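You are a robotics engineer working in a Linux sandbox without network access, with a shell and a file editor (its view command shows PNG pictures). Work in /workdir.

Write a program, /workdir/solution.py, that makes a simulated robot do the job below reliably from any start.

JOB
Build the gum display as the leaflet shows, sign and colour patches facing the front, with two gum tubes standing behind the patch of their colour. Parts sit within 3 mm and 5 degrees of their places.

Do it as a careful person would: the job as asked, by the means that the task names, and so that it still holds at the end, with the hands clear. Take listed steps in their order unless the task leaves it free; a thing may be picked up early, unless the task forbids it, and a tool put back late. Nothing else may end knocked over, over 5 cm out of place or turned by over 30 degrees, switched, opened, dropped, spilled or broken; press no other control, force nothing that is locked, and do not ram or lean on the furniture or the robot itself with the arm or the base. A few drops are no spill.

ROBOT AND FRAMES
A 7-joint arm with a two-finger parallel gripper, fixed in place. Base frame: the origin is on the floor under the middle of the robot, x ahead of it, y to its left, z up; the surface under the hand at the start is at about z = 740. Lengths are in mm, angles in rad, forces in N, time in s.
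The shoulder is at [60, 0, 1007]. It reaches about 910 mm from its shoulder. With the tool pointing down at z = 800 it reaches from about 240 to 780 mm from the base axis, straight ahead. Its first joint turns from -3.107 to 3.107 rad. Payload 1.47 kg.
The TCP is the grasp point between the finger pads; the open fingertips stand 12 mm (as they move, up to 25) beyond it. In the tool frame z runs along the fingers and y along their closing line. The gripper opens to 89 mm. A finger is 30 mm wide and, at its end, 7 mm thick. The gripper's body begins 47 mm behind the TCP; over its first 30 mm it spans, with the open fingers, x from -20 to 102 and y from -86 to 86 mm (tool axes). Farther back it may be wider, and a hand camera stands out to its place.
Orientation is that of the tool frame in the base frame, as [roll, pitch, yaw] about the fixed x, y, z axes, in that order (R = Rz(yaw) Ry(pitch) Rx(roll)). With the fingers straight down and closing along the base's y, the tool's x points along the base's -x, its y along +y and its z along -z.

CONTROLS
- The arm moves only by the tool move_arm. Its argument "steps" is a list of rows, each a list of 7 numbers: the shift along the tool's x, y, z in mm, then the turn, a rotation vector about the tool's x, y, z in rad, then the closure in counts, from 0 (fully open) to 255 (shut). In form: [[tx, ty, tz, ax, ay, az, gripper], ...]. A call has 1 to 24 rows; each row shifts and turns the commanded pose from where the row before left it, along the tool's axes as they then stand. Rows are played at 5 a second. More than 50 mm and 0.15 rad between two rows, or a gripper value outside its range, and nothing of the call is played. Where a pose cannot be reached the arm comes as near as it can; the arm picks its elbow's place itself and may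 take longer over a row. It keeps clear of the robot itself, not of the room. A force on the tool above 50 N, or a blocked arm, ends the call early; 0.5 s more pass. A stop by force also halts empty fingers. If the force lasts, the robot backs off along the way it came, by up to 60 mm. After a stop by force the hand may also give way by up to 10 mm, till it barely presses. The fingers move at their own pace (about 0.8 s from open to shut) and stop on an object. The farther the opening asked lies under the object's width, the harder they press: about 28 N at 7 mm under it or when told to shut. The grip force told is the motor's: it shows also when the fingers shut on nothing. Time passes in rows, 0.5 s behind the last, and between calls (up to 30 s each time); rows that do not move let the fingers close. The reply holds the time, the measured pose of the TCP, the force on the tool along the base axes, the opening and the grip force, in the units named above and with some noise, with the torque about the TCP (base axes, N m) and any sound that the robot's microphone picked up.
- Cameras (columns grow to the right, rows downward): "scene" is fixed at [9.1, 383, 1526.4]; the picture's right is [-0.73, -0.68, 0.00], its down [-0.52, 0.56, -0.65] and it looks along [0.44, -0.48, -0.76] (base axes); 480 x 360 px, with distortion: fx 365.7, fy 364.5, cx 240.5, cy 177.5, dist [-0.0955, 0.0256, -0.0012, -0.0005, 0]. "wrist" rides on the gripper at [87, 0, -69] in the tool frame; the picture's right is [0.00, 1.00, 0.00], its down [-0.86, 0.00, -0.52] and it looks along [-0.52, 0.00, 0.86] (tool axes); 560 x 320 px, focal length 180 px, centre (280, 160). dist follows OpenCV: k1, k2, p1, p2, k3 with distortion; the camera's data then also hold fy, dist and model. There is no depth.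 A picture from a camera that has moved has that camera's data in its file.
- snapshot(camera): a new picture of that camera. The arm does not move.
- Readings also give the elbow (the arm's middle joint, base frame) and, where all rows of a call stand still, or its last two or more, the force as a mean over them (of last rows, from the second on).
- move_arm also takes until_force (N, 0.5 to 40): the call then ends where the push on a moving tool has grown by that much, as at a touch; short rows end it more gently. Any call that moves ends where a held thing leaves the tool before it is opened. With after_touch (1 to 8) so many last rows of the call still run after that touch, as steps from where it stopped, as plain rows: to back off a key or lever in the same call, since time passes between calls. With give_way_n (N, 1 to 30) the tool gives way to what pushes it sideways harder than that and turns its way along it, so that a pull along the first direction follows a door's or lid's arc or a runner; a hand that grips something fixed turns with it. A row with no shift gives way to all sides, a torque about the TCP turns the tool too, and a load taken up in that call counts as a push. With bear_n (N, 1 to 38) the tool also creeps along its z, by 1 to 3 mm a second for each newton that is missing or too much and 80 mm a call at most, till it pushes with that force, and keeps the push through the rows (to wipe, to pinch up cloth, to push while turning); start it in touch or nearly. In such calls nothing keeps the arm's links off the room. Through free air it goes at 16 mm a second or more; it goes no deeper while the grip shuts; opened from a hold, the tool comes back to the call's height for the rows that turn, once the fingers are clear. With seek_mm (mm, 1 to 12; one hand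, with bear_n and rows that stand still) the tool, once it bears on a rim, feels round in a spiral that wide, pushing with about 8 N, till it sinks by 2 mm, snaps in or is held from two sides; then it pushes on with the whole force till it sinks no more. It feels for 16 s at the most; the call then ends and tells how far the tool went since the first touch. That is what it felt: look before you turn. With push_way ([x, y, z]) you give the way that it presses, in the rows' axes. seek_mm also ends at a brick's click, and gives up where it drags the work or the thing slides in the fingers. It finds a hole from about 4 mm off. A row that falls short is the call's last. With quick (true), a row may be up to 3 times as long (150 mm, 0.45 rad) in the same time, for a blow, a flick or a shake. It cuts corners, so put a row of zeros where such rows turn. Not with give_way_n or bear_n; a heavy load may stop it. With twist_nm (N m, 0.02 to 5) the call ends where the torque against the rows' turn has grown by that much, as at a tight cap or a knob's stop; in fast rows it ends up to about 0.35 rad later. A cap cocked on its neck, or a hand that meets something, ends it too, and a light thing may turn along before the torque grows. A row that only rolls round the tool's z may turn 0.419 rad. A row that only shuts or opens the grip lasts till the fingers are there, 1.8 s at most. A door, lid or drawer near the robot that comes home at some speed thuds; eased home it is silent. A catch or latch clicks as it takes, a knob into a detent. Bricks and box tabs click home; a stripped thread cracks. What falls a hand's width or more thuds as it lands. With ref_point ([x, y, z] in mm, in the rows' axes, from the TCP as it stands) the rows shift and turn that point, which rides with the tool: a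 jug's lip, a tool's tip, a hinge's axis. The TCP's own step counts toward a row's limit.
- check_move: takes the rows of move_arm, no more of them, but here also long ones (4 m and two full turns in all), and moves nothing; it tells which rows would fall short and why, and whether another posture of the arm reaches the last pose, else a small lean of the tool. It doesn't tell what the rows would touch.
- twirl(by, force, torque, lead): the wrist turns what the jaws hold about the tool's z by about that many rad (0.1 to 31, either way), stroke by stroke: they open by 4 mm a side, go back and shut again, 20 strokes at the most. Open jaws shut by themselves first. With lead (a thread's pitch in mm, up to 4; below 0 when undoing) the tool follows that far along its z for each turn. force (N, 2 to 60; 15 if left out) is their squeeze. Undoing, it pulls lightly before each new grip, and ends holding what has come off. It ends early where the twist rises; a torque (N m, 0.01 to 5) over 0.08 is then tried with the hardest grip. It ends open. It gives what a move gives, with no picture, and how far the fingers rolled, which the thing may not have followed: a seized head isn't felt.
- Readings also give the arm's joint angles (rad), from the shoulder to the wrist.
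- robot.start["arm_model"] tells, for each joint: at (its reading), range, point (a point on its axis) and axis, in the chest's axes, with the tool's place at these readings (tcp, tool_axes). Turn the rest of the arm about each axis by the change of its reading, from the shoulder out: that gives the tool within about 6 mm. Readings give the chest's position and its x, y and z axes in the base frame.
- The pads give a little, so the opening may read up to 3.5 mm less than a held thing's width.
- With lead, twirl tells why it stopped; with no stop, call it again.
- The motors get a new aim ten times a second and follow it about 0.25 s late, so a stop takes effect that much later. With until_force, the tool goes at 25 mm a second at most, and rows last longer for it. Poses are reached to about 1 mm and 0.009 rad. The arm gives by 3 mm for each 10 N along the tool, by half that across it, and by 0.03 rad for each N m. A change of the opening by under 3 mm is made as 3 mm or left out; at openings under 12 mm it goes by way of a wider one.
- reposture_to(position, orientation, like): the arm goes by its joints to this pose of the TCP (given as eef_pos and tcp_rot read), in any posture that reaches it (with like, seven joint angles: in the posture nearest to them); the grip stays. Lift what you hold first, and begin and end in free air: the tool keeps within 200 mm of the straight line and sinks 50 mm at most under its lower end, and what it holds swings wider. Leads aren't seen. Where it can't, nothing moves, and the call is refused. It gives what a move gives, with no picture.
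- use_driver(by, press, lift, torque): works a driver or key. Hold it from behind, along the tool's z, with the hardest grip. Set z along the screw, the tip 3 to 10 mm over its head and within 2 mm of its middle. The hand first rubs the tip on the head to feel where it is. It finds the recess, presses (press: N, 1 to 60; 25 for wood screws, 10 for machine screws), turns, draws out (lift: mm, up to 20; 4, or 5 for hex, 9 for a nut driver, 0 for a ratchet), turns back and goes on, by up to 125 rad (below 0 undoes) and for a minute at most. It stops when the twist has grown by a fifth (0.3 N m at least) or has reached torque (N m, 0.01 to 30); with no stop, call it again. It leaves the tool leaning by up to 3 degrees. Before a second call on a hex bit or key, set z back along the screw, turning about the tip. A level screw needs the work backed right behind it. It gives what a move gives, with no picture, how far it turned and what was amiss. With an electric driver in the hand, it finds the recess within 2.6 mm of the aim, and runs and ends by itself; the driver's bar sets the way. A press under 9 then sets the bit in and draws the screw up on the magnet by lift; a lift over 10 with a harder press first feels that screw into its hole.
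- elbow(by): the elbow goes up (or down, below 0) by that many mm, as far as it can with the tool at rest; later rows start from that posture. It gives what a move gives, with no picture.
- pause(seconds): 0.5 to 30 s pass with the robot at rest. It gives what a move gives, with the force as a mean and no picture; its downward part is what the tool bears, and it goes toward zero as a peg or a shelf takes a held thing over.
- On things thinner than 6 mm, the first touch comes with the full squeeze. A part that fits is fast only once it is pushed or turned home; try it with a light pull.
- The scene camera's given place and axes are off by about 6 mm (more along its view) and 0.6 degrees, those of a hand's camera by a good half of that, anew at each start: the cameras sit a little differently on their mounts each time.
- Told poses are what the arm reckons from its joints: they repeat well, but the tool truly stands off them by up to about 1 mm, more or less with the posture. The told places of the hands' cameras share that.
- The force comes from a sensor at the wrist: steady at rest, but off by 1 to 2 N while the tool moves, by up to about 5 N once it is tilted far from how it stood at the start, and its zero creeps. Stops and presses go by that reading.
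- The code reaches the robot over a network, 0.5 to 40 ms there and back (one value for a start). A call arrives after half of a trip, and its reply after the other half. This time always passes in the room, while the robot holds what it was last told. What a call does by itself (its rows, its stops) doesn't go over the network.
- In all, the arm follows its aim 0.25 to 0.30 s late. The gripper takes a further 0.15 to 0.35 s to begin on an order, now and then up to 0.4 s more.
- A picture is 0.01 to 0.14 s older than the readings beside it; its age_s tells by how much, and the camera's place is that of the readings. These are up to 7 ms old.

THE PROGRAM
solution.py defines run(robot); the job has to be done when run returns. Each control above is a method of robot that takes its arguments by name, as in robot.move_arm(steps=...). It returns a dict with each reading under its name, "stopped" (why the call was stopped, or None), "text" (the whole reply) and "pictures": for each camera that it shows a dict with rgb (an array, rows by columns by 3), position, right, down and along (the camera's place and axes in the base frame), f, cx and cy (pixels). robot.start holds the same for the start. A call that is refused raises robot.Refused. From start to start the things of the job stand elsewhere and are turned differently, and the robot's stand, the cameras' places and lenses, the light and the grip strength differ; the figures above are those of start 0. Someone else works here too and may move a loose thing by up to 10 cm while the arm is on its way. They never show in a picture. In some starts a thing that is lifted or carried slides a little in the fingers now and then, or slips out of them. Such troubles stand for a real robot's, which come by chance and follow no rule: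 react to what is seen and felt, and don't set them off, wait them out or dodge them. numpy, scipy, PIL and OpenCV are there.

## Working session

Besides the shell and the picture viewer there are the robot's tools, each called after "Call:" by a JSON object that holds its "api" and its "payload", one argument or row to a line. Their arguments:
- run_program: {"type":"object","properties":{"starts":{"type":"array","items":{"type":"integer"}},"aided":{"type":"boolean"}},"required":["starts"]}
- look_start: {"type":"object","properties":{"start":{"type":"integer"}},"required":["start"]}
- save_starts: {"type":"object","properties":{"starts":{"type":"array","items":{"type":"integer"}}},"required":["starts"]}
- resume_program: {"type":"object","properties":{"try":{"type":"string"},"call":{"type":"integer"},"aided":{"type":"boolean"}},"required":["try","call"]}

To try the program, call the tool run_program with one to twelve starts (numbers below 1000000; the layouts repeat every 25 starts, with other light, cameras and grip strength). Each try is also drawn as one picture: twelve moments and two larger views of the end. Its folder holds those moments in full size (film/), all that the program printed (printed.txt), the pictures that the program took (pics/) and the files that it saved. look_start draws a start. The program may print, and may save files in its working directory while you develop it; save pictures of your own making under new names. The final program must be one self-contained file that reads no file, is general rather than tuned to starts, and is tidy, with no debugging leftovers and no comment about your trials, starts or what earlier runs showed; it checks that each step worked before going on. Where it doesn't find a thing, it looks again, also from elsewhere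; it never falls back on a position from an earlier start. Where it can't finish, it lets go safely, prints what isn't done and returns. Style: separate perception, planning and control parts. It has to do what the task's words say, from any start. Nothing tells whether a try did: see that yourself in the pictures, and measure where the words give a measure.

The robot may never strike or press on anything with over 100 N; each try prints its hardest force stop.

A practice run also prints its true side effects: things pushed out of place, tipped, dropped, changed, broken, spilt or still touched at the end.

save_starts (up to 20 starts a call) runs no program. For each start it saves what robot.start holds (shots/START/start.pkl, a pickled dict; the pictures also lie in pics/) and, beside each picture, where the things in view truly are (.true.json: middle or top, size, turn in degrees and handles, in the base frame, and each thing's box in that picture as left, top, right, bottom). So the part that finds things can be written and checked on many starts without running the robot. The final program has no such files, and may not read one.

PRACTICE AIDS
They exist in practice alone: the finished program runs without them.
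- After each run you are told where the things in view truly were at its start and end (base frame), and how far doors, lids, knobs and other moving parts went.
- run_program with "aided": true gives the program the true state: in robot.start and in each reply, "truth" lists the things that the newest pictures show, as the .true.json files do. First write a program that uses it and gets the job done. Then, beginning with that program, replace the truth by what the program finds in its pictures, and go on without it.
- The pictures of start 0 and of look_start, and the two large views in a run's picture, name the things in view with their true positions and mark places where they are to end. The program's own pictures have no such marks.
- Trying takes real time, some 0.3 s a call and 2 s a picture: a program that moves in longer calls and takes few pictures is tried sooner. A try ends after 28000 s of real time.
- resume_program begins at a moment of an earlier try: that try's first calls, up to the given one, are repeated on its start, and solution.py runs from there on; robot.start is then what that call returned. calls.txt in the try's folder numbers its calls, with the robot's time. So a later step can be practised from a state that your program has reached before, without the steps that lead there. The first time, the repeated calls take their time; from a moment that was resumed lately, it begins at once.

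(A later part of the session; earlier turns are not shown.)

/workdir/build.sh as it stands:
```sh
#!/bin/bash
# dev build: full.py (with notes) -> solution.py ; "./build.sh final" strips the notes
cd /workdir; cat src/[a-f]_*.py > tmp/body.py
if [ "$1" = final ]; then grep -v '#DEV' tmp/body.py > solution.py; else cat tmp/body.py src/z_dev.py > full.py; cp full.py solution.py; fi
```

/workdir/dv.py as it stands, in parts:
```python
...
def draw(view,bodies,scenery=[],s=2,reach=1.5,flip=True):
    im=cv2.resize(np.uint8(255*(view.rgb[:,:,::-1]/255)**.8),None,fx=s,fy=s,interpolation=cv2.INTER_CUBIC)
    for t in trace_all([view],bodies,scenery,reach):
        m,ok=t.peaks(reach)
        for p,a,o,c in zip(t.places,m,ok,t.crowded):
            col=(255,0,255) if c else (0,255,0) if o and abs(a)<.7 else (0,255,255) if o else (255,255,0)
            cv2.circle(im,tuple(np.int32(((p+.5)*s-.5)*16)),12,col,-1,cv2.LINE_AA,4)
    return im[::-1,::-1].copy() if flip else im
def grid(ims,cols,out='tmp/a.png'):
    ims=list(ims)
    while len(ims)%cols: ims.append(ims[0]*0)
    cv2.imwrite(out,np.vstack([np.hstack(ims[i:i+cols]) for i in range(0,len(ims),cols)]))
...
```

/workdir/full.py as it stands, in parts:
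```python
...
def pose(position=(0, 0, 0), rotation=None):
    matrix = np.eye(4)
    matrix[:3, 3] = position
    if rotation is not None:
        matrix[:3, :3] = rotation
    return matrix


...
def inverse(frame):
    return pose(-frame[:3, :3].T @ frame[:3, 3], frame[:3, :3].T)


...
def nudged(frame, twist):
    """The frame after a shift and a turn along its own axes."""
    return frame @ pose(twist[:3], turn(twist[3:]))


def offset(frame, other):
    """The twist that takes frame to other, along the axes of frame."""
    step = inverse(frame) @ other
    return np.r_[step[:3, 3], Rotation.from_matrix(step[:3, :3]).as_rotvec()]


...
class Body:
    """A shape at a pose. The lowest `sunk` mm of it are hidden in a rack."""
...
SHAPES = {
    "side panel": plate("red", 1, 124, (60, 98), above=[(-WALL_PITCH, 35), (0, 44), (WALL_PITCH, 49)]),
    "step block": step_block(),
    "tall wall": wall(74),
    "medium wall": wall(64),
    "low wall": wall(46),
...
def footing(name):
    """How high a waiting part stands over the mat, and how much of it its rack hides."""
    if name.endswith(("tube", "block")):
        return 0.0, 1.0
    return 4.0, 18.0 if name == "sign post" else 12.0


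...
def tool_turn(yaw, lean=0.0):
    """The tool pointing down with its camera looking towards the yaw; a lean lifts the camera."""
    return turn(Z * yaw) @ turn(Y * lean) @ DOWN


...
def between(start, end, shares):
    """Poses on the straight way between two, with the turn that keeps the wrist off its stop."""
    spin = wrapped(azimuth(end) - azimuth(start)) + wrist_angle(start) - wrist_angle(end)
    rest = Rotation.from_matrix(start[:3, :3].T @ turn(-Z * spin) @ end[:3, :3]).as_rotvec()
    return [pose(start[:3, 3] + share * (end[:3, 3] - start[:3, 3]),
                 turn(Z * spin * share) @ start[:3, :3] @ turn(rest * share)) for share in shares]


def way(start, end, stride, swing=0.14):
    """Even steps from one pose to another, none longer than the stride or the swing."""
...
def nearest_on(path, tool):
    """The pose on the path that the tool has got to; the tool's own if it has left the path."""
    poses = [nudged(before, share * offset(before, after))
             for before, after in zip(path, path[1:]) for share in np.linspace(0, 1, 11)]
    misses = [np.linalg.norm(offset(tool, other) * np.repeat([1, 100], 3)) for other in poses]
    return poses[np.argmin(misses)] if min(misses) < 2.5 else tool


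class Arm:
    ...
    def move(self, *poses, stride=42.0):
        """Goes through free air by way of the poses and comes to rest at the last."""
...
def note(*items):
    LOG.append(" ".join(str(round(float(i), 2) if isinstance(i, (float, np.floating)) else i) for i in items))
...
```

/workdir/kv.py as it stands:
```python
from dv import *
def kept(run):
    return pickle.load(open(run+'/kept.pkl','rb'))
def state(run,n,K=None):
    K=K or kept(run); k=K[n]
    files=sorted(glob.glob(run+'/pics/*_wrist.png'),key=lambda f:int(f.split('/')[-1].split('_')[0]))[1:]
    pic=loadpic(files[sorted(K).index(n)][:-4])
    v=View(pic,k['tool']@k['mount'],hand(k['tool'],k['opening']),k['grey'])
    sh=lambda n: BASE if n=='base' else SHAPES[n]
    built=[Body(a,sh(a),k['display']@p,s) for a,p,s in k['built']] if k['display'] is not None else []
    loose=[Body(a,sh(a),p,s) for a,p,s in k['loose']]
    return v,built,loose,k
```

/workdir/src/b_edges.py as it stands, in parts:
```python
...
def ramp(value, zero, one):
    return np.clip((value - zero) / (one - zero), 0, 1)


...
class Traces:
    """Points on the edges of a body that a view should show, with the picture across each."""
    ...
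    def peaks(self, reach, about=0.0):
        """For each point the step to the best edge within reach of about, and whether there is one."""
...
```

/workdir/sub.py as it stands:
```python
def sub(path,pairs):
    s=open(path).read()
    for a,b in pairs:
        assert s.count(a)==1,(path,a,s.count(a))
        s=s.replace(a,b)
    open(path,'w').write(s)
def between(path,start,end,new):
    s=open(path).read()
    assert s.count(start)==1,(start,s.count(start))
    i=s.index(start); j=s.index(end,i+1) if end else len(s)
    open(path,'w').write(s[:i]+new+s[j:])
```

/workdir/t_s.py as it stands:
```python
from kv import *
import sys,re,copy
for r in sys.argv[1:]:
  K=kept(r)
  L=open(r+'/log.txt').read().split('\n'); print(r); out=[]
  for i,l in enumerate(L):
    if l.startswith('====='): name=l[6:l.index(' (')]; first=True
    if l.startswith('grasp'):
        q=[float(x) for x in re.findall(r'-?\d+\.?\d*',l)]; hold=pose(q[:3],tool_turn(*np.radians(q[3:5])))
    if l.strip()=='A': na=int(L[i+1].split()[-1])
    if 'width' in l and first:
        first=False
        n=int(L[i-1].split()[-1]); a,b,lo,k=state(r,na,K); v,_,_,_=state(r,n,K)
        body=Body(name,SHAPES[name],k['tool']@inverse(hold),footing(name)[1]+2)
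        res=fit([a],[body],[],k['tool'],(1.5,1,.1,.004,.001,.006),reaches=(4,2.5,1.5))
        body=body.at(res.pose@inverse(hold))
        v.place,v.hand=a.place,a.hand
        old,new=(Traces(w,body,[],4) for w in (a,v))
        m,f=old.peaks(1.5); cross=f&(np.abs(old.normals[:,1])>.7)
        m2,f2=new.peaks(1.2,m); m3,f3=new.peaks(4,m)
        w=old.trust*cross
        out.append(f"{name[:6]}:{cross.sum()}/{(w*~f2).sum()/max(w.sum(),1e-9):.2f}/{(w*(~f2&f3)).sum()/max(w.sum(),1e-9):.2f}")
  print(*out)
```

View /workdir/start0/pics/000_scene.png

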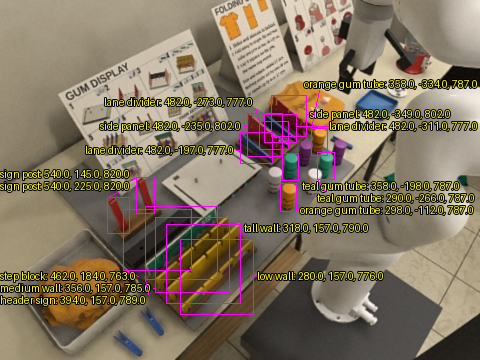

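```bash
cd /workdir && ls runs/017_start2 runs/017_start2/film && head -c 9000 runs/017_start2/log.txt
```

```text
runs/017_start2:
calls.txt
film
film.png
kept.pkl
log.txt
pics
printed.txt
solution.py

runs/017_start2/film:
00_0s.png
01_19s.png
02_75s.png
03_96s.png
04_125s.png
05_195s.png
06_247s.png
07_342s.png
08_422s.png
09_525s.png
10_730s.png
11_792s.png
   snap 4
base [(0.99, 166), (0.89, 151), (0.89, 151)]
   snap 7
turns [(0.96, 237), (0.84, 210)]
   snap 10
   snap 13
   snap 16
   snap 19
   snap 22
calibration [ 2.2  -0.65  5.51  0.03  4.55  0.38] rms 0.56
display [522.53 388.79 770.64] 45.08 grey [97.01 97.41 91.31]
   snap 25
   snap 28
   snap 31
   snap 34
   snap 37
   snap 40
   snap 43
   snap 46
   snap 49
   snap 52
move error [-0.6   1.29 -0.25 -0.91  2.   -1.63]
   snap 56
   snap 59
    sign post [419.95 555.63 752.68] 44.22 0.85 149
    sign post [363.31 611.79 752.69] 45.78 0.86 202
    sign post [401.15 575.68 752.64] 43.47 0.11 30
found sign post [ 45.48 270.21 -17.83   0.01   0.     0.7 ]
    sign post [419.95 555.63 752.68] 44.22 0.85 149
    sign post [401.15 575.68 752.64] 43.47 0.11 30
    sign post [411.46 566.45 752.61] 31.35 0.38 67
found sign post [ 45.71 190.45 -17.88   0.01  -0.03  -0.86]
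    side panel [729.26 165.22 753.26] 45.08 0.88 304
    side panel [647.95 246.01 753.42] 45.07 0.81 292
    side panel [716.84 156.42 752.41] 46.25 0.24 110
found side panel [ -12.31 -304.24  -17.49    0.04   -0.      0.  ]
    side panel [647.95 246.01 753.42] 45.07 0.81 292
    side panel [637.44 235.26 752.33] 45.62 0.27 131
    side panel [650.03 242.31 752.65] -145.69 0.29 86
found side panel [ -12.52 -189.63  -17.28    0.02   -0.05   -0.01]
    teal gum tube [528.17 197.43 749.08] -0.0 0.9 213
    teal gum tube [534.98  87.76 748.86] 0.0 0.94 123
    teal gum tube [606.1  -69.27 748.64] -0.0 0.09 16
found teal gum tube [-204.35 -221.38  -21.93    0.04   -0.01  -45.08]
    orange gum tube [438.4  183.67 748.79] 0.0 0.89 206
    orange gum tube [615.84  85.73 748.96] -0.0 0.88 183
    orange gum tube [149.06 706.69 748.63] -0.0 0.23 53
found orange gum tube [-204.63  -85.27  -21.95    0.02   -0.02  -45.08]
    purple gum tube [582.75 135.99 748.95] -0.0 0.95 201
    purple gum tube [583.17  39.69 748.73] 0.0 0.83 153
    purple gum tube [558.27  62.37 748.65] 0.0 0.14 22
found purple gum tube [-136.46 -221.15  -21.81    0.03   -0.03  -45.08]
    white gum tube [486.49 232.06 748.82] -0.0 0.95 253
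    white gum tube [475.28 128.98 748.85] 0.0 0.89 167
    white gum tube [387.89  -7.07 748.64] -0.0 0.28 44
found white gum tube [-136.41  -85.15  -21.9     0.07   -0.05  -45.08]
    teal gum tube [528.17 197.43 749.08] -0.0 0.9 213
    teal gum tube [606.1  -69.27 748.64] -0.0 0.09 16
    teal gum tube [518.17 109.99 748.64] -0.0 0.08 10
found teal gum tube [-131.5  -139.11  -21.66    0.06   -0.02  -45.08]
    orange gum tube [615.84  85.73 748.96] -0.0 0.89 182
    orange gum tube [149.06 706.69 748.63] -0.0 0.23 53
    orange gum tube [815.31  30.59 748.63] -0.0 0.11 31
found orange gum tube [-148.68 -280.06  -21.83    0.02    0.    -45.08]
    purple gum tube [583.17  39.69 748.73] 0.0 0.83 153
    purple gum tube [558.27  62.37 748.65] 0.0 0.14 22
    purple gum tube [575.88 166.04 748.66] -0.0 0.07 13
found purple gum tube [-204.35 -289.44  -22.09    0.1    -0.02  -45.08]
    white gum tube [475.28 128.98 748.85] 0.0 0.89 167
    white gum tube [387.89  -7.07 748.64] -0.0 0.28 44
    white gum tube [840.43 249.46 748.63] 0.0 0.2 24
found white gum tube [-217.31 -150.    -21.92    0.06   -0.03  -45.08]
    tall wall [254.86 406.8  752.75] 45.06 0.74 289
    tall wall [283.92 435.52 753.02] 45.12 0.53 342
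    tall wall [288.5  373.07 752.71] 45.08 0.43 216
found tall wall [-176.25  202.26  -17.88    0.07    0.01   -0.01]
    header sign [308.74 460.3  752.64] 45.3 0.94 416
    header sign [314.19 454.97 752.58] 45.06 0.58 379
    header sign [295.79 473.48 752.61] 45.06 0.44 348
found header sign [-100.32  201.88  -17.97    0.01   -0.      0.22]
    medium wall [281.74 433.55 752.73] 45.09 0.8 430
    medium wall [315.45 399.95 752.59] 45.08 0.4 293
    medium wall [231.51 383.2  752.64] 45.23 0.25 69
found medium wall [-138.33  202.11  -17.89    0.07    0.02    0.02]
    lane divider [701.5  191.67 752.68] 45.16 0.89 248
    lane divider [620.68 272.16 752.68] 45.15 0.9 247
    lane divider [699.17 189.48 752.54] 45.13 0.51 231
found lane divider [ -13.26 -151.84  -18.01    0.02   -0.03    0.07]
    lane divider [701.5  191.67 752.68] 45.16 0.89 248
    lane divider [699.17 189.48 752.54] 45.13 0.51 231
    lane divider [701.54 191.7  752.66] 45.14 0.9 249
found lane divider [ -13.13 -265.92  -18.07    0.03   -0.04    0.06]
    lane divider [674.31 218.38 752.56] 45.06 0.92 209
    lane divider [676.42 217.33 752.64] -136.06 0.36 88
    lane divider [668.75 213.15 752.48] 45.2 0.56 189
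found lane divider [ -13.48 -227.79  -18.16    0.02   -0.05   -0.02]
    low wall [228.19 380.44 752.87] 45.03 0.75 315
    low wall [241.4  367.61 752.82] 45.09 0.52 267
    low wall [220.96 387.97 752.85] 45.04 0.51 207
found low wall [-213.75  202.53  -17.78   -0.     -0.01   -0.05]
    step block [337.46 528.02 748.7 ] 45.19 0.83 446
    step block [347.81 517.67 748.71] 45.22 0.32 254
    step block [329.67 535.7  748.72] 45.22 0.36 265
found step block [-32.09 229.36 -21.86   0.02  -0.01   0.11]
===== side panel (0, -95.0, -14.0) call 59
grasp [ 5.    0.   79.15] [180.   0.] [15. 15.]
move error [ 0.76 -0.67  1.22 -0.34 -3.57  2.33]
   snap 63
   see side panel [-0.85 -0.01 -0.01  0.49 -0.54  3.35] 0.76 63 68 [0.6  0.95 0.91]
   see purple gum tube [0. 0. 0. 0. 0. 0.] 0.0 0 0 [0.6  0.95 0.91]
   see white gum tube [-0.46  0.95  0.   -0.05 -0.02  0.  ] 0.54 11 19 [0.5  0.57 0.57]
   see teal gum tube [ 0.17 -0.33  0.    0.06  0.03  0.  ] 0.69 6 6 [0.5  0.88 0.88]
   see orange gum tube [-0.32 -0.29  0.   -0.02 -0.07  0.  ] 0.71 11 11 [0.92 0.5  0.92]
   at grasp [ 0.48 -0.13  0.37 -6.16 -4.98  1.01]
   closed 5.2 25.7 [-0.3, 0.2, -0.3] [ 0.48 -0.13  0.37 -6.16 -5.98  1.  ]
   A
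   snap 67
   held [ 0.38 -0.08  1.09  0.16  3.22 -0.22] [0.3  0.16 0.39 2.33 2.45 3.14] 0.79 67
   held [ 1.03 -0.    0.02  0.07 -0.29 -0.97] [0.11 0.14 0.1  2.11 0.95 2.81] 0.75 69
   lifted 4.8 [-0.2, 0.1, -0.7] 
   snap 70
   width 4.8
   held [-0.03 -0.43  0.49  1.01  8.36  6.29] [0.28 0.18 0.34 2.07 1.89 3.56] 0.75 69
   held [-0.03 -0.24  0.    0.26  0.05  2.36] [0.12 0.17 0.1  1.95 0.99 3.31] 0.71 63
   display [ 0.17  0.7   0.02  0.02  0.04 -1.07] 0.88 308
   line up [ 0.1  -0.5  -0.32 -0.11] [-2.29  2.83 -5.08]
   line up [-0.31 -0.12 -0.07 -0.34] [-2.23  1.83  2.92]
   stopped: stopped in row 12: touch; the commanded pose now lies on the row's line, as far along as the tool got [593.6 325.5 836.4] [-0.2, 0.1, 0.2]
   gap 0.91 [-0.2, 0.1, 0.2] [-0.02, -0.04, 0.0] [0.91 0.22 0.91]
   pressed 0.71 [-2.1, -1.2, 5.1] [0.04, -0.03, 0.01]
   snap 78
   placed [-0.01 -0.22  2.35 -2.49 11.09  0.15] 0.83
===== side panel (0, 95.0, -14.0) call 78
check: would fall short: row 9 (row 9: the arm is stretched; short by 27.0 mm and 0.0 rad; another posture of the arm reaches the last pose)
grasp [ 1.32  0.   78.88] [180.     8.59] [15. 15.]
   snap 82
   see side panel [-0.01 -0.03  0.   -0.29  0.13  6.64] 0.71 52 62 [0.6  0.86 0.83]
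   see purple gum tube [ 0.2  -0.63  0.    0.01  0.    0.  ] 0.62 2 2 [0.5  0.75 0.75]
   see orange gum tube [ 0.29 -0.31  0.    0.07  0.06 -0.  ] 0.61 7 9 [0.5  0.5  0.73]
   at grasp [-0.13 -0.33 -0.99 -0.64  0.45  0.45]
   closed 4.8 26.5 [-0.3, 0.0, -0.2] [-0.14 -0.33 -0.89 -0.64  0.45  0.45]
   A
   snap 86
   held [ 1.25 -0.12 -2.19 -6.51  5.09  1.89] [0.21 0.13 0.3  3.35 3.23 2.5 ] 0.89 69
   held [-0.41 -0.25  0.01  0.   -0.15  2.32] [0.1  0.14 0.1  2.27 0.96 2.66] 0.73 63
   lifted 4.8 [-0.4, 0.2, -0.6] 
   snap 90
   width 4.8
   held [ 1.76  0.14 -2.31 -4.65  7.96  0.34] [0.22 0.2  0.35 2.61 3.29 3.75] 0.7 53
   held [-0.02  0.01  0.01 -2.59  0.03  1.49] [0.12 0.19 0.1  2.36 0.96 3.48] 0.71 60
   display [ 0.35 -0.41 -0.1   0.08  0.09  1.96] 0.87 305
   line up [-0.05 -0.3  -0.38 -0.  ] [ 2.68  2.09 -3.57]
   stopped: stopped in row 13: touch; the commanded pose now lies on the row's line, as far along as the tool got [456.6 457.  837.2] [-0.3, 0.7, 0.2]
   gap 0.87 [-0.3, 0.7, 0.2] [0.03, -0.02, -0.04] [-0.28  0.38  0.87]
   pressed 0.77 [-2.0, -1.5, 5.0] [-0.05, 0.02, -0.04]
   snap 97
   placed [-0.12 -0.3   1.39 -2.25  7.71 -0.15] 0.91
===== step block (24.0, 0, 0) call 97
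grasp [ 0.    0.   41.07] [90.  0.] [15.    6.13]
   snap 100
   see step block [-0.09 -0.39  0.02  1.   -0.11 -1.92] 0.79 136 159 [0.87 0.74 0.85]
   at grasp [ 0.39 -0.31  0.2  -5.51  0.96  0.02]
   closed 38.0 27.9 [0.1, 0.0, 0.4] [ 0.46 -0.52  0.1  -5.51  0.96  0.02]
   A
   snap 104
   held [ 0.63  0.02 -0.68 -0.06  0.38 -2.14] [0.09 0.15 0.21 7.64 3.57 1.76] 0.74 126
   held [ 0.42  0.01 -0.03 -0.11 -0.09 -2.02] [0.08 0.12 0.09 3.96 0.96 1.81] 0.74 129
   lifted 38.0 [0.1, 0.2, -1.2] 
   snap 107
   width 38.0
   held [ 0.82  0.03 -1.02 -0.26  2.31  0.38] [0.08 0.14 0.21 7.51 3.36 1.34] 0.89 150
   held [ 0.13 -0.04 -0.05 -0.13 -0.15  0.66] [0.08 0.11 0.09 3.95 0.95 1.42] 0.74 147
   display [-0.28 -0.63  0.02 -0.01 -0.03  5.01] 0.79 293
   line up [ 0.64  0.2   0.29 -0.03] [ 0.3  -
```

```bash
cd /workdir && cat exp3.py; cat runs/020_start5/printed.txt | head -60; tail -30 runs/020_start5/log.txt
```

```text
def run(robot):
    arm=Arm(robot)
    for yaw,lean in ((np.pi*1.25,0.2),(np.pi*1.25,0)):
      top=pose((490,320,1080),tool_turn(yaw,lean))
      for stride,force in ((1.8,4),(1.8,None),(5,4),(12,4)):
        arm.move(top); out=[]
        e0=arm.tool[:3,3]-arm.aim[:3,3]
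        for k in range(2):
            arm.play(way(arm.aim,shifted(arm.aim,-42*Z),stride),**({'until_force':force} if force else {}))
            out.append(arm.tool[:3,3]-arm.aim[:3,3])
        arm.rest(3)
        print(lean,stride,force,e0,*out,arm.tool[:3,3]-arm.aim[:3,3],offset(arm.aim,arm.tool)[3:]*1e3,arm.reading['time'])
0.2 1.8 4 [ 0.2 -0.4 -0.1] [0.7 0.5 1.2] [1.2 1.2 1.4] [1.3 1.2 1.8] [-1.67 -1.    0.39] 17.0
0.2 1.8 None [ 0.4 -0.2  0.4] [0.9 0.8 0.4] [1.1 1.3 1. ] [1.2 1.4 1.5] [-1.67 -1.    0.39] 31.9
0.2 5 4 [ 0.3  0.5 -0.5] [ 0.7  0.1 -0.8] [ 1.   0.3 -0.7] [ 0.9  0.3 -0.3] [-1.67 -1.    0.39] 40.8
0.2 12 4 [ 0.7  0.3 -0.9] [ 0.6  0.8 -1.7] [ 0.5  0.9 -1.1] [ 0.5  0.8 -0.7] [-1.67 -1.    0.39] 48.4
0 1.8 4 [ 0.5  0.  -0.4] [ 1.2 -0.1 -2.1] [ 1.1  1.  -3.9] [ 1.2  1.  -3.5] [3.59 4.   1.39] 62.1
0 1.8 None [0.8 0.  0.1] [ 0.5  0.  -1.1] [ 0.4  0.  -3.3] [ 0.4  0.1 -3. ] [-3.59 -2.    2.39] 77.0
0 5 4 [-0.1  0.6 -0.6] [-0.2  0.6 -0.2] [-0.3  0.2 -0.8] [-0.3  0.2 -0.5] [ 3.61  3.99 -7.61] 86.0
0 12 4 [-0.6  0.2 -0.7] [-0.3  0.3 -0.5] [-0.1  0.3 -0.6] [-0.2  0.3 -0.7] [ 3.6   1.99 -7.61] 93.5tail: cannot open 'runs/020_start5/log.txt' for reading: No such file or directory
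```

View /workdir/runs/017_start2/film.png

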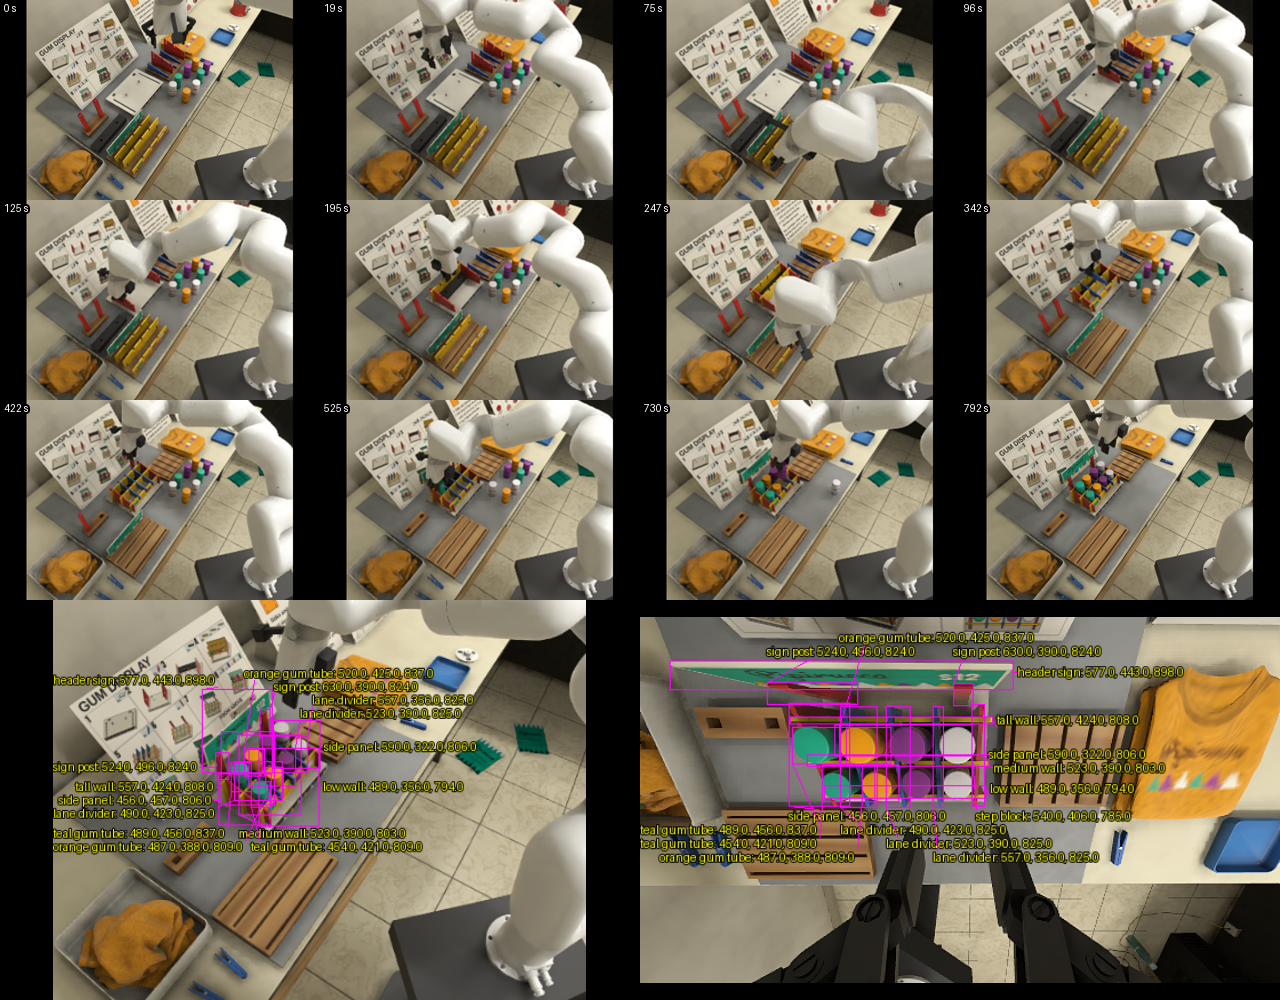

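```bash
cd /workdir && cat runs/017_start2/printed.txt | head -20; sed -n 1,12p runs/017_start2/calls.txt; grep -n "gap\|=====\|closed\|pressed" runs/017_start2/log.txt | cut -c1-120 | head -120
```

```text
1 0.0 s snapshot
2 0.5 s check_move
3 5.8 s move_arm
4 5.8 s snapshot
5 6.3 s check_move
6 8.5 s move_arm
7 8.5 s snapshot
8 8.6 s check_move
9 12.6 s move_arm
10 12.6 s snapshot
11 12.7 s check_move
12 14.8 s move_arm
105:===== side panel (0, -95.0, -14.0) call 59
115:   closed 5.2 25.7 [-0.3, 0.2, -0.3] [ 0.48 -0.13  0.37 -6.16 -5.98  1.  ]
129:   gap 0.91 [-0.2, 0.1, 0.2] [-0.02, -0.04, 0.0] [0.91 0.22 0.91]
130:   pressed 0.71 [-2.1, -1.2, 5.1] [0.04, -0.03, 0.01]
133:===== side panel (0, 95.0, -14.0) call 78
141:   closed 4.8 26.5 [-0.3, 0.0, -0.2] [-0.14 -0.33 -0.89 -0.64  0.45  0.45]
154:   gap 0.87 [-0.3, 0.7, 0.2] [0.03, -0.02, -0.04] [-0.28  0.38  0.87]
155:   pressed 0.77 [-2.0, -1.5, 5.0] [-0.05, 0.02, -0.04]
158:===== step block (24.0, 0, 0) call 97
163:   closed 38.0 27.9 [0.1, 0.0, 0.4] [ 0.46 -0.52  0.1  -5.51  0.96  0.02]
179:   gap 0.06 [1.2, 0.8, -0.1] [0.01, 0.04, -0.06] [0.54 0.32 0.06]
180:   pressed -0.04 [-0.3, 0.3, 3.6] [-0.06, -0.01, -0.06]
183:===== tall wall (48.0, 0, 0) call 119
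188:   closed 5.2 26.6 [0.0, 0.3, 0.0] [-0.46 -0.49  0.19 -0.96  1.03  4.51]
203:   gap 0.17 [0.0, 0.1, 0.8] [-0.06, 0.04, -0.01] [0.32 0.24 0.17]
204:   pressed 0.17 [-1.3, -1.2, 4.9] [-0.08, 0.12, 0.01]
208:===== medium wall (0, 0, 0) call 141
214:   closed 4.8 27.0 [0.3, 0.4, 0.1] [ 0.05  0.54  0.35 -3.88 -1.31 -1.92]
228:   gap 0.15 [0.0, 0.0, 0.2] [0.06, 0.05, 0.0] [0.05 0.13 0.15]
229:   pressed 0.05 [-1.3, -1.1, 4.9] [0.02, 0.16, 0.03]
232:===== low wall (-48.0, 0, 0) call 161
243:   closed 4.8 25.9 [0.0, 0.4, 0.0] [-0.65 -0.38 -0.8  -1.31  1.69  0.  ]
260:   gap -0.03 [0.0, 0.0, 0.3] [-0.03, 0.0, 0.01] [ 0.16 -0.38 -0.03]
261:   pressed -0.03 [-0.8, -0.2, 5.1] [0.0, 0.04, 0.01]
264:===== lane divider (0, 47.5, 30.0) call 190
273:   closed 4.8 26.1 [0.0, 0.1, 0.0] [-0.09 -0.05  0.    0.58 -1.09  4.04]
289:   gap -0.29 [-0.3, -0.2, 0.4] [0.03, -0.04, 0.01] [ 0.17  0.06 -0.29]
290:   pressed -0.29 [-1.4, -1.0, 5.5] [-0.04, 0.0, 0.01]
293:===== lane divider (0, 0.0, 30.0) call 213
302:   closed 4.8 26.3 [0.2, -0.2, 0.1] [-0.24 -0.51  0.59  0.81 -0.88  0.12]
318:   gap 23.79 [-0.1, 0.0, 0.3] [-0.01, 0.01, 0.0] [ 0.62  0.96 23.79]
320:   gap 23.89 [0.0, 0.0, 0.2] [-0.03, 0.0, 0.01] [ 1.02  2.16 23.89]
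322:   gap 23.99 [-0.1, 0.3, 0.4] [-0.01, 0.01, 0.02] [ 2.32  3.56 23.99]
324:   gap 23.89 [1.9, -1.4, 0.2] [-0.06, -0.05, 0.03] [ 0.22  2.36 23.89]
326:   gap -0.21 [0.1, 0.1, 0.3] [-0.03, 0.0, 0.02] [-1.38  0.36 -0.21]
327:   pressed -0.31 [-1.6, -1.5, 5.0] [-0.06, 0.03, 0.01]
331:===== lane divider (0, -47.5, 30.0) call 244
340:   closed 4.8 26.1 [-0.1, 0.3, 0.1] [ 0.05 -0.22  0.28 -0.57  0.24 -0.81]
354:   gap 0.23 [-0.1, -0.1, 0.5] [0.0, 0.0, 0.02] [0.02 0.49 0.23]
355:   pressed 0.13 [-0.7, -0.4, 4.7] [-0.1, 0.08, 0.02]
358:===== sign post (76.0, -75.0, -14.0) call 264
366:   closed 16.0 27.8 [-0.1, -0.3, 0.0] [-0.02  0.4  -0.42 -0.55  3.56 -0.01]
382:   gap 0.08 [0.0, -0.1, 0.2] [-0.02, -0.03, 0.01] [ 0.24 -0.57  0.08]
383:   pressed 0.08 [0.1, -1.1, 4.0] [-0.05, -0.08, 0.0]
386:===== sign post (76.0, 75.0, -14.0) call 287
393:   closed 16.0 28.1 [-0.4, 0.1, 0.2] [-0.6   0.52 -0.18  4.18 -2.94 -4.6 ]
409:   gap 0.41 [0.0, -0.1, 0.3] [0.0, -0.01, 0.01] [0.04 0.52 0.41]
410:   pressed 0.41 [-0.9, -1.0, 4.2] [-0.09, 0.07, 0.01]
413:===== header sign (76.0, 0, 91.0) call 311
419:   closed 2.8 25.3 [0.9, 0.9, -0.1] [ 0.83  0.41 -0.07  0.97  1.87 -0.07]
435:   gap 0.23 [-0.3, 0.0, 0.5] [0.0, 0.0, 0.01] [0.62 0.2  0.23]
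436:   pressed 0.13 [-0.2, 0.0, 3.9] [-0.01, 0.03, 0.01]
439:===== teal gum tube (24.0, np.float64(71.25), 28.0) call 333
451:   closed 34.8 28.1 [-0.1, 0.0, 0.1] [ 0.4   0.94 -0.28 -0.01  0.67 -4.28]
465:   gap 0.48 [0.1, -0.1, 0.0] [0.03, -0.01, 0.02] [-0.13 -0.55  0.48]
466:   pressed 0.38 [-0.9, -1.1, 4.2] [-0.03, 0.02, 0.0]
469:===== orange gum tube (24.0, np.float64(23.75), 28.0) call 352
479:   closed 34.8 27.4 [-0.2, 0.1, -0.2] [ 0.19 -0.01  0.41  0.64  1.91  3.61]
493:   gap 0.08 [-0.1, 0.0, 0.4] [0.0, -0.01, 0.0] [-0.64 -0.66  0.08]
494:   pressed -0.02 [-1.1, -0.9, 4.2] [-0.08, 0.04, -0.01]
498:===== purple gum tube (24.0, np.float64(-23.75), 28.0) call 373
508:   closed 34.8 28.5 [-0.5, 0.0, 0.0] [ 0.49  0.21 -0.5   1.83  0.48 -1.74]
521:   gap 0.31 [-0.2, 0.1, 0.5] [-0.01, -0.02, 0.0] [-0.48 -0.15  0.31]
522:   pressed 0.21 [-1.1, -0.7, 4.6] [-0.03, 0.03, 0.02]
525:===== white gum tube (24.0, np.float64(-71.25), 28.0) call 391
532:   closed 35.2 28.0 [-0.2, 0.1, 0.0] [-0.14  0.1  -0.15 -1.1   3.63 -3.9 ]
545:   gap -0.0 [-0.2, 0.2, 0.5] [-0.02, -0.03, 0.0] [-0.91 -0.57 -0.  ]
546:   pressed -0.1 [-1.4, -0.6, 4.3] [-0.06, 0.01, 0.0]
549:===== teal gum tube (-24.0, np.float64(71.25), 0) call 409
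558:   closed 34.4 28.4 [-0.4, 0.3, 0.1] [-0.04  0.09  0.02 -0.01 -1.15 -3.37]
573:   gap 0.52 [-0.1, 0.0, 0.3] [-0.05, -0.01, 0.0] [-1.6  -1.68  0.52]
574:   pressed 0.62 [-1.2, -0.8, 4.9] [-0.11, 0.01, 0.0]
577:===== orange gum tube (-24.0, np.float64(23.75), 0) call 432
584:   closed 34.8 27.8 [-0.2, 0.2, 0.2] [-0.02 -0.04  0.64  1.36  3.96 -0.74]
597:   gap 0.6 [-0.2, 0.0, 0.4] [-0.01, -0.01, 0.01] [-1.54 -0.97  0.6 ]
598:   pressed 0.6 [-1.3, -0.9, 4.9] [-0.08, 0.05, 0.01]
602:===== purple gum tube (-24.0, np.float64(-23.75), 0) call 452
609:   closed 34.4 28.1 [-0.4, 0.4, 0.1] [-0.05 -0.08 -0.22 -6.51 -3.52  2.83]
623:   gap 0.18 [-0.4, 0.2, 0.1] [-0.03, -0.03, -0.01] [1.53 1.45 0.18]
624:   pressed 0.08 [-1.4, -0.5, 4.8] [-0.04, 0.07, 0.01]
628:===== white gum tube (-24.0, np.float64(-71.25), 0) call 474
634:   closed 34.4 28.2 [-0.5, 0.3, 0.8] [ 0.64  0.48  0.05  3.58  0.89 -2.05]
649:   gap -0.06 [-0.4, 0.0, 0.0] [-0.03, -0.04, -0.02] [ 0.15 -0.   -0.06]
650:   pressed -0.16 [-0.5, -0.4, 4.3] [-0.1, -0.02, -0.01]
```

```bash
cd /workdir && python - <<'E'
from sub import *
between('src/e_arm.py','    def rows(self, path):','    def move(self','''    def rows(self, path):
        """Rows for the path, rounded as the robot takes them, and the poses that they lead through."""
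        rows, poses = [], [self.aim]
        for target in path:
            twist = offset(poses[-1], target)
            twist = np.r_[twist[:3].round(1), twist[3:].round(3)]
            rows.append([*map(float, twist), self.closure])
            poses.append(nudged(poses[-1], twist))
        return rows, poses

    def play(self, path, **options):
        """Follows the path; False if it was stopped on the way."""
        for first in range(0, len(path), 24):
            rows, poses = self.rows(path[first:first + 24])
            self.reading = self.robot.move_arm(steps=rows, **options)
            if self.reading["stopped"]:
                self.aim = nearest_on(poses, self.tool)
                return False
            self.aim = poses[-1]
        return True

    def reaches(self, *poses):
        """Whether the tool can go to these poses, one after another."""
        path = []
        for before, after in zip((self.aim,) + poses, poses):
            path += between(before, after, (1 / 3, 2 / 3, 1))
        text = self.robot.check_move(steps=self.rows(path)[0])["text"]
        if "every row is in reach" not in text: note("check:", text[:300])  #DEV
        return "every row is in reach" in text

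''')
E
./build.sh; cat full.py exp3.py > solution.py; tail -3 solution.py
```

```text
            out.append(arm.tool[:3,3]-arm.aim[:3,3])
        arm.rest(3)
        print(lean,stride,force,e0,*out,arm.tool[:3,3]-arm.aim[:3,3],offset(arm.aim,arm.tool)[3:]*1e3,arm.reading['time'])
```

Call:
{"api": "run_program", "payload": {
  "starts": [5]
}}

```text
start 5: the program ran to its end; ended at 87 s after 32 calls; force stops 0; side effects: none; picture: runs/021_start5/film.png
truly, at the start (base frame, mm): side panel middle [648.0, 175.0, 802.0], turned -45.0 degrees; side panel middle [729.0, 94.0, 802.0], turned -45.0 degrees; step block middle [338.0, 457.0, 763.0], turned -45.0 degrees; low wall middle [228.0, 309.0, 776.0], turned -45.0 degrees; medium wall middle [282.0, 363.0, 785.0], turned -45.0 degrees; tall wall middle [255.0, 336.0, 790.0], turned -45.0 degrees; lane divider middle [622.0, 202.0, 777.0], turned -45.0 degrees; lane divider middle [675.0, 148.0, 777.0], turned -45.0 degrees; lane divider middle [702.0, 121.0, 777.0], turned -45.0 degrees; sign post middle [364.0, 541.0, 820.0], turned -45.0 degrees; sign post middle [421.0, 484.0, 820.0], turned -45.0 degrees; header sign middle [309.0, 390.0, 789.0], turned -45.0 degrees; teal gum tube middle [535.0, 113.0, 787.0], turned -10.0 degrees; teal gum tube middle [535.0, 17.0, 787.0], turned -61.0 degrees; orange gum tube middle [631.0, 17.0, 787.0], turned 24.0 degrees; orange gum tube middle [438.0, 113.0, 787.0], turned -95.0 degrees
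truly, at the end (base frame, mm): side panel middle [648.0, 175.0, 802.0], turned -45.0 degrees; side panel middle [729.0, 94.0, 802.0], turned -45.0 degrees; step block middle [338.0, 457.0, 763.0], turned -45.0 degrees; low wall middle [228.0, 309.0, 776.0], turned -45.0 degrees; medium wall middle [282.0, 363.0, 785.0], turned -45.0 degrees; tall wall middle [255.0, 336.0, 790.0], turned -45.0 degrees; lane divider middle [622.0, 202.0, 777.0], turned -45.0 degrees; lane divider middle [675.0, 148.0, 777.0], turned -45.0 degrees; lane divider middle [702.0, 121.0, 777.0], turned -45.0 degrees; sign post middle [364.0, 541.0, 820.0], turned -45.0 degrees; sign post middle [421.0, 484.0, 820.0], turned -45.0 degrees; header sign middle [309.0, 390.0, 789.0], turned -45.0 degrees; teal gum tube middle [535.0, 113.0, 787.0], turned -10.0 degrees; teal gum tube middle [535.0, 17.0, 787.0], turned -61.0 degrees; orange gum tube middle [631.0, 17.0, 787.0], turned 24.0 degrees; orange gum tube middle [438.0, 113.0, 787.0], turned -95.0 degrees
0.2 1.8 4 [ 0.38 -0.2   0.17] [0.07 0.16 0.5 ] [-0.15  0.41  0.23] [-0.15  0.31  0.33] [-2.49  1.26  2.2 ] 17.0
0.2 1.8 None [-0.12 -0.6   0.27] [ 0.17 -0.14  0.4 ] [-0.15  0.31  0.03] [-0.15  0.21  0.33] [-2.49  1.26  2.2 ] 30.8
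0.2 5 4 [-0.22 -0.   -0.03] [ 0.17 -0.14  0.1 ] [-0.05 -0.29 -0.07] [-0.15 -0.29  0.13] [-2.49  1.26  2.2 ] 38.5
0.2 12 4 [-0.72  0.4   0.07] [-0.53  0.26  0.5 ] [-0.35 -0.19  0.23] [-0.25 -0.39  0.63] [-2.49  1.26  2.2 ] 46.1
0 1.8 4 [-0.01 -0.1   0.37] [0.01 0.2  0.67] [ 0.23 -0.01 -0.33] [ 0.23  0.09 -0.13] [-4.03 -3.74  3.32] 59.8
0 1.8 None [-0.61  0.    0.57] [-0.59 -0.   -0.03] [ 0.03  0.19 -0.13] [0.03 0.19 0.27] [-4.03 -3.74  3.32] 73.0
0 5 4 [ 0.09 -0.2   0.47] [ 0.11 -0.2  -0.13] [ 0.23 -0.31  0.17] [ 0.23 -0.31  0.47] [-2.03 -3.74  3.33] 80.2
0 12 4 [-0.01 -0.3   0.37] [ 0.01 -0.5  -0.43] [ 0.23 -0.31  0.17] [ 0.23 -0.31  0.47] [-2.03 -3.74  3.33] 87.1
```

```bash
cd /workdir && export OMP_NUM_THREADS=1 OPENBLAS_NUM_THREADS=1 && python - <<'E'
s=open('t_s.py').read()
a=s.index("        w=old.trust*cross"); b=s.index("  print(*out)")
s=s[:a]+'''        st=old.strength[np.arange(len(old)),np.rint((m-old.steps[0])/old.STEP).astype(int)]
        ws=[old.trust*cross,old.trust*cross*np.where(old.profile,1,.25),old.trust*cross*st/(st+15), old.trust*cross*ramp(st,5,15)]
        out.append(f"{name[:6]}:{cross.sum()}/"+"/".join(f"{(w@~f2)/max(w.sum(),1e-9)*100:.0f}" for w in ws)+f"({ws[3].sum():.0f})")
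'''+s[b:]
open('t_s2.py','w').write(s)
E
python t_s2.py runs/015_start0 runs/015_start19 runs/017_start19 runs/017_start2 runs/017_start3 runs/017_start5
```

```text
runs/015_start0Traceback (most recent call last):
  File "/workdir/t_s2.py", line 13, in <module>
    n=int(L[i-1].split()[-1]); a,b,lo,k=state(r,na,K); v,_,_,_=state(r,n,K)
                                                ^^
NameError: name 'na' is not defined. Did you mean: 'np'?
```

```bash
cd /workdir && export OMP_NUM_THREADS=1 OPENBLAS_NUM_THREADS=1 && python t_s2.py runs/017_start19 runs/017_start2 runs/017_start3 runs/017_start5
```

```text
runs/017_start19
side p:10/0/0/0/0(7) side p:10/81/72/78/77(5)
runs/017_start2
side p:11/10/16/8/10(8) side p:12/0/0/0/0(7) step b:43/11/21/7/7(11) tall w:8/0/0/0/0(6) medium:8/0/0/0/0(6) low wa:12/18/8/11/10(7) lane d:4/0/0/0/0(1) lane d:3/100/100/100/100(1) lane d:4/70/37/60/50(2) sign p:28/18/8/13/10(9) sign p:33/9/5/6/4(10) header:0/0/0/0/0(0) teal g:20/15/12/16/16(10) orange:22/18/22/19/17(11) purple:22/13/5/11/11(9) white :21/24/30/20/17(8) teal g:22/36/29/37/38(11) orange:22/17/12/15/12(9) purple:20/29/17/25/24(9) white :21/30/24/28/29(11)
runs/017_start3
side p:11/0/0/0/0(8) side p:11/10/16/4/0(7) step b:43/4/2/1/0(11) tall w:9/0/0/0/0(7) medium:9/0/0/0/0(7) low wa:11/9/4/9/9(7) lane d:4/0/0/0/0(2) lane d:4/100/100/100/100(2)
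runs/017_start5
side p:10/12/18/14/13(7) side p:9/0/0/0/0(7) step b:54/0/0/0/0(15) tall w:9/0/0/0/0(7) medium:9/0/0/0/0(7) low wa:10/0/0/0/0(6) lane d:5/0/0/0/0(4) lane d:3/30/14/20/11(1) lane d:4/0/0/0/0(0) sign p:15/0/0/0/0(8) sign p:18/11/19/7/7(9) header:0/0/0/0/0(0) teal g:20/31/23/28/26(8) orange:21/14/11/11/10(10) purple:22/23/14/20/22(9) white :18/29/20/29/32(6) teal g:22/23/9/18/22(10) orange:21/28/10/22/25(9) purple:21/14/5/9/7(9) white :22/22/24/22/22(10)
```

```bash
cd /workdir && export OMP_NUM_THREADS=1 OPENBLAS_NUM_THREADS=1 && cat > t_v.py <<'E'
from kv import *
import sys,re
ims=[]
for r in sys.argv[2:]:
  K=kept(r)
  L=open(r+'/log.txt').read().split('\n')
  for i,l in enumerate(L):
    if l.startswith('====='): name=l[6:l.index(' (')]; first=True
    if l.startswith('grasp'):
        q=[float(x) for x in re.findall(r'-?\d+\.?\d*',l)]; hold=pose(q[:3],tool_turn(*np.radians(q[3:5])))
    if l.strip()=='A': na=int(L[i+1].split()[-1])
    if 'width' in l and first and sys.argv[1] in name:
        first=False; print(q)
        n=int(L[i-1].split()[-1]); a,b,lo,k=state(r,na,K); v,_,_,_=state(r,n,K)
        body=Body(name,SHAPES[name],k['tool']@inverse(hold),footing(name)[1]+2)
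        v.place,v.hand=a.place,a.hand
        ims+=[draw(w,[body],s=3)[:,840-100:840+100] for w in (a,v)]
grid(ims,min(len(ims),10))
E
python t_v.py divider runs/017_start2 runs/017_start3
```

```text
[-24.0, 0.0, 40.82, 180.0, 0.0, 5.5, 2.84]
[24.0, 0.0, 45.42, 180.0, 0.0, 5.5, 9.58]
[24.0, 0.0, 45.42, 180.0, 0.0, 5.5, 9.83]
[-24.0, 0.0, 40.82, 180.0, 0.0, 5.5, 3.27]
[24.0, 0.0, 45.42, 180.0, 0.0, 5.5, 9.96]
```

View /workdir/tmp/a.png

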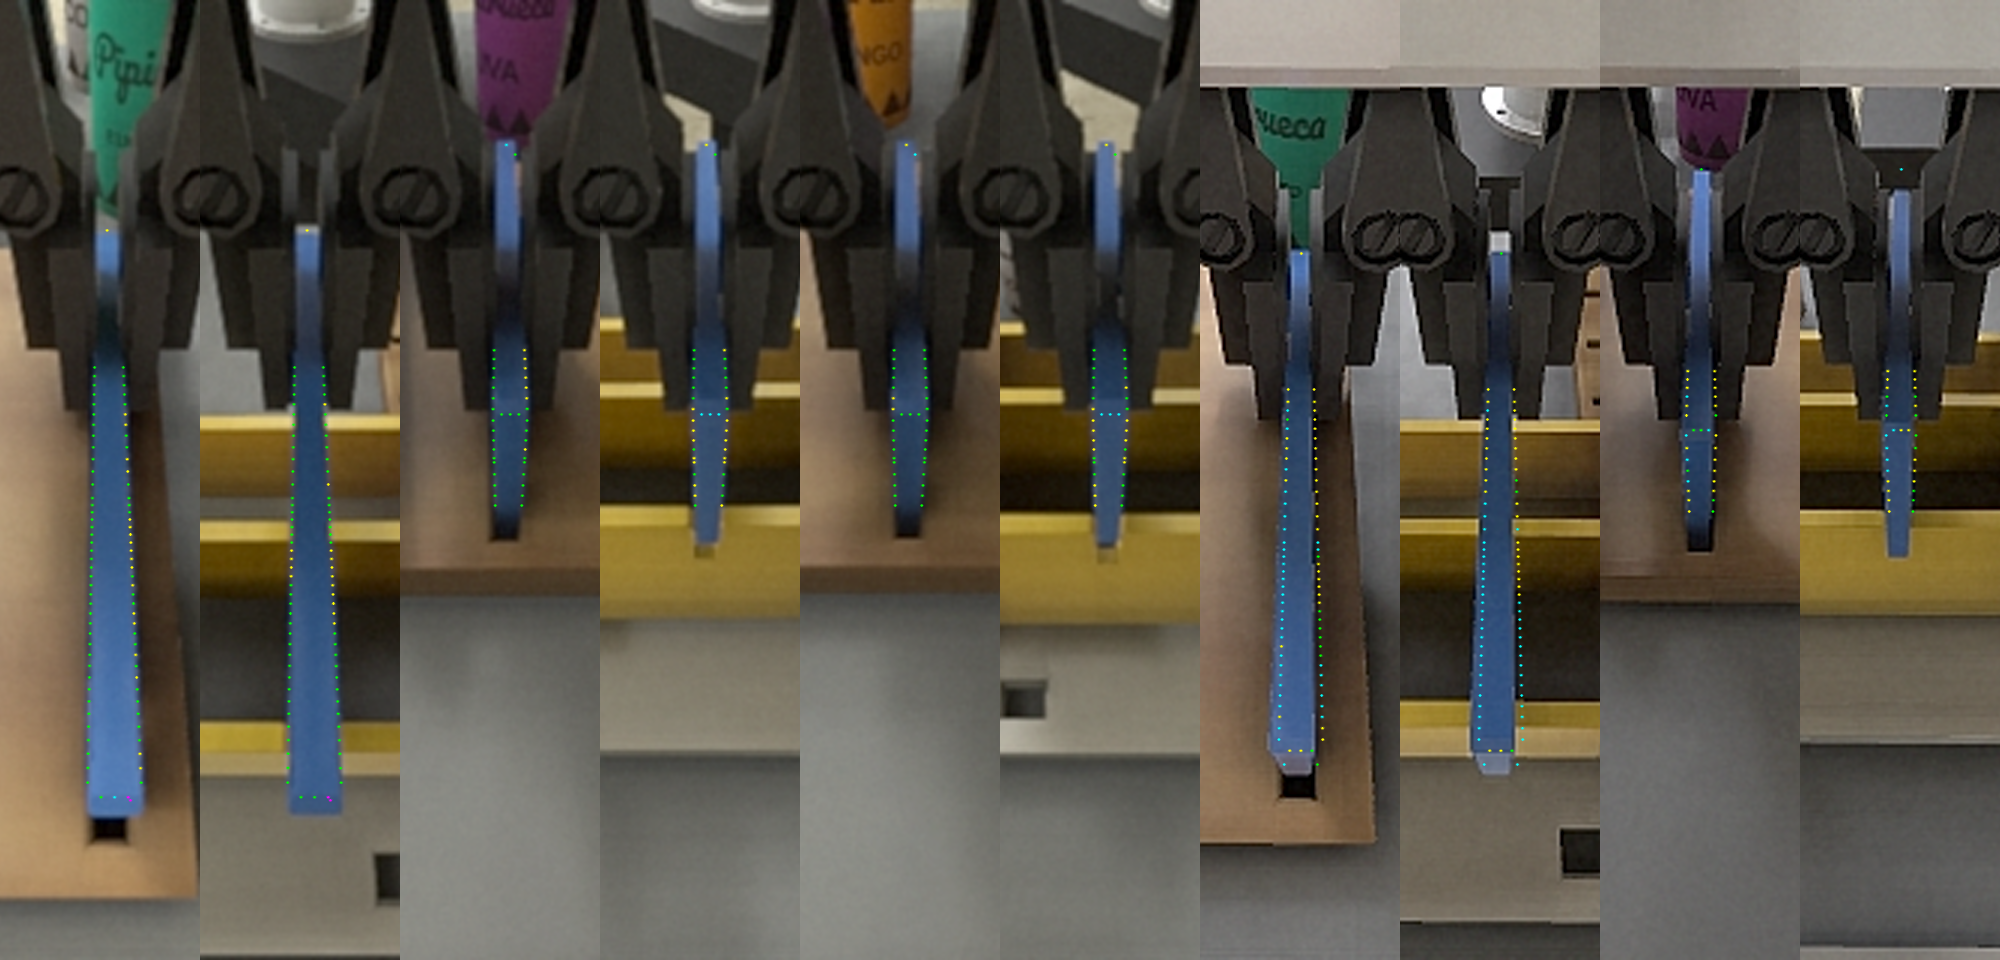

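```bash
cd /workdir && export OMP_NUM_THREADS=1 OPENBLAS_NUM_THREADS=1 && python - <<'E'
s=open('t_s.py').read()
a=s.index("        old,new=(Traces"); b=s.index("  print(*out)")
s=s[:a]+'''        old,new=(Traces(w,body,[],4,1) for w in (a,v))
        m,f=old.peaks(2.5); cross=f&(np.abs(old.normals[:,1])>.7)
        m2,f2=new.peaks(1.3,m)
        st=old.strength[np.arange(len(old)),np.rint((m-old.steps[0])/old.STEP).astype(int)]
        ws=[old.trust*cross,old.trust*cross*np.where(old.profile,1,.25), old.trust*cross*ramp(st,5,15)]
        out.append(f"{name[:6]}:{cross.sum()}/"+"/".join(f"{(w@~f2)/(w.sum()+.3)*100:.0f}" for w in ws)+f"({ws[1].sum():.0f})")
'''+s[b:]
open('t_s2.py','w').write(s)
E
python t_s2.py runs/017_start19 runs/017_start2 runs/017_start3 runs/017_start5
```

```text
runs/017_start19
side p:17/6/10/7(7) side p:12/64/63/60(5)
runs/017_start2
side p:14/0/0/0(7) side p:17/0/0/0(7) step b:43/11/20/6(6) tall w:11/0/0/0(6) medium:10/0/0/0(6) low wa:16/13/5/7(7) lane d:8/0/0/0(4) lane d:4/63/30/47(1) lane d:4/63/30/43(1) sign p:33/15/7/8(6) sign p:35/8/4/4(7) header:0/0/0/0(0) teal g:66/2/2/2(12) orange:66/13/18/13(12) purple:66/15/7/11(12) white :65/14/19/12(12) teal g:66/22/14/23(12) orange:66/14/8/9(12) purple:66/21/9/16(12) white :66/45/41/44(12)
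runs/017_start3
side p:16/0/0/0(7) side p:16/13/21/13(7) step b:61/0/0/0(10) tall w:14/0/0/0(6) medium:15/7/3/0(7) low wa:18/0/0/0(7) lane d:4/0/0/0(1) lane d:4/90/82/86(1)
runs/017_start5
side p:16/13/21/14(7) side p:16/0/0/0(7) step b:74/0/0/0(12) tall w:12/0/0/0(6) medium:12/0/0/0(6) low wa:15/0/0/0(6) lane d:7/0/0/0(3) lane d:3/27/11/9(1) lane d:4/0/0/0(1) sign p:44/20/32/20(10) sign p:41/14/24/8(9) header:0/0/0/0(0) teal g:66/27/15/26(12) orange:66/9/5/7(12) purple:66/24/15/21(12) white :65/28/19/33(12) teal g:66/27/15/24(12) orange:66/24/9/20(12) purple:65/24/11/15(12) white :66/16/14/16(12)
```

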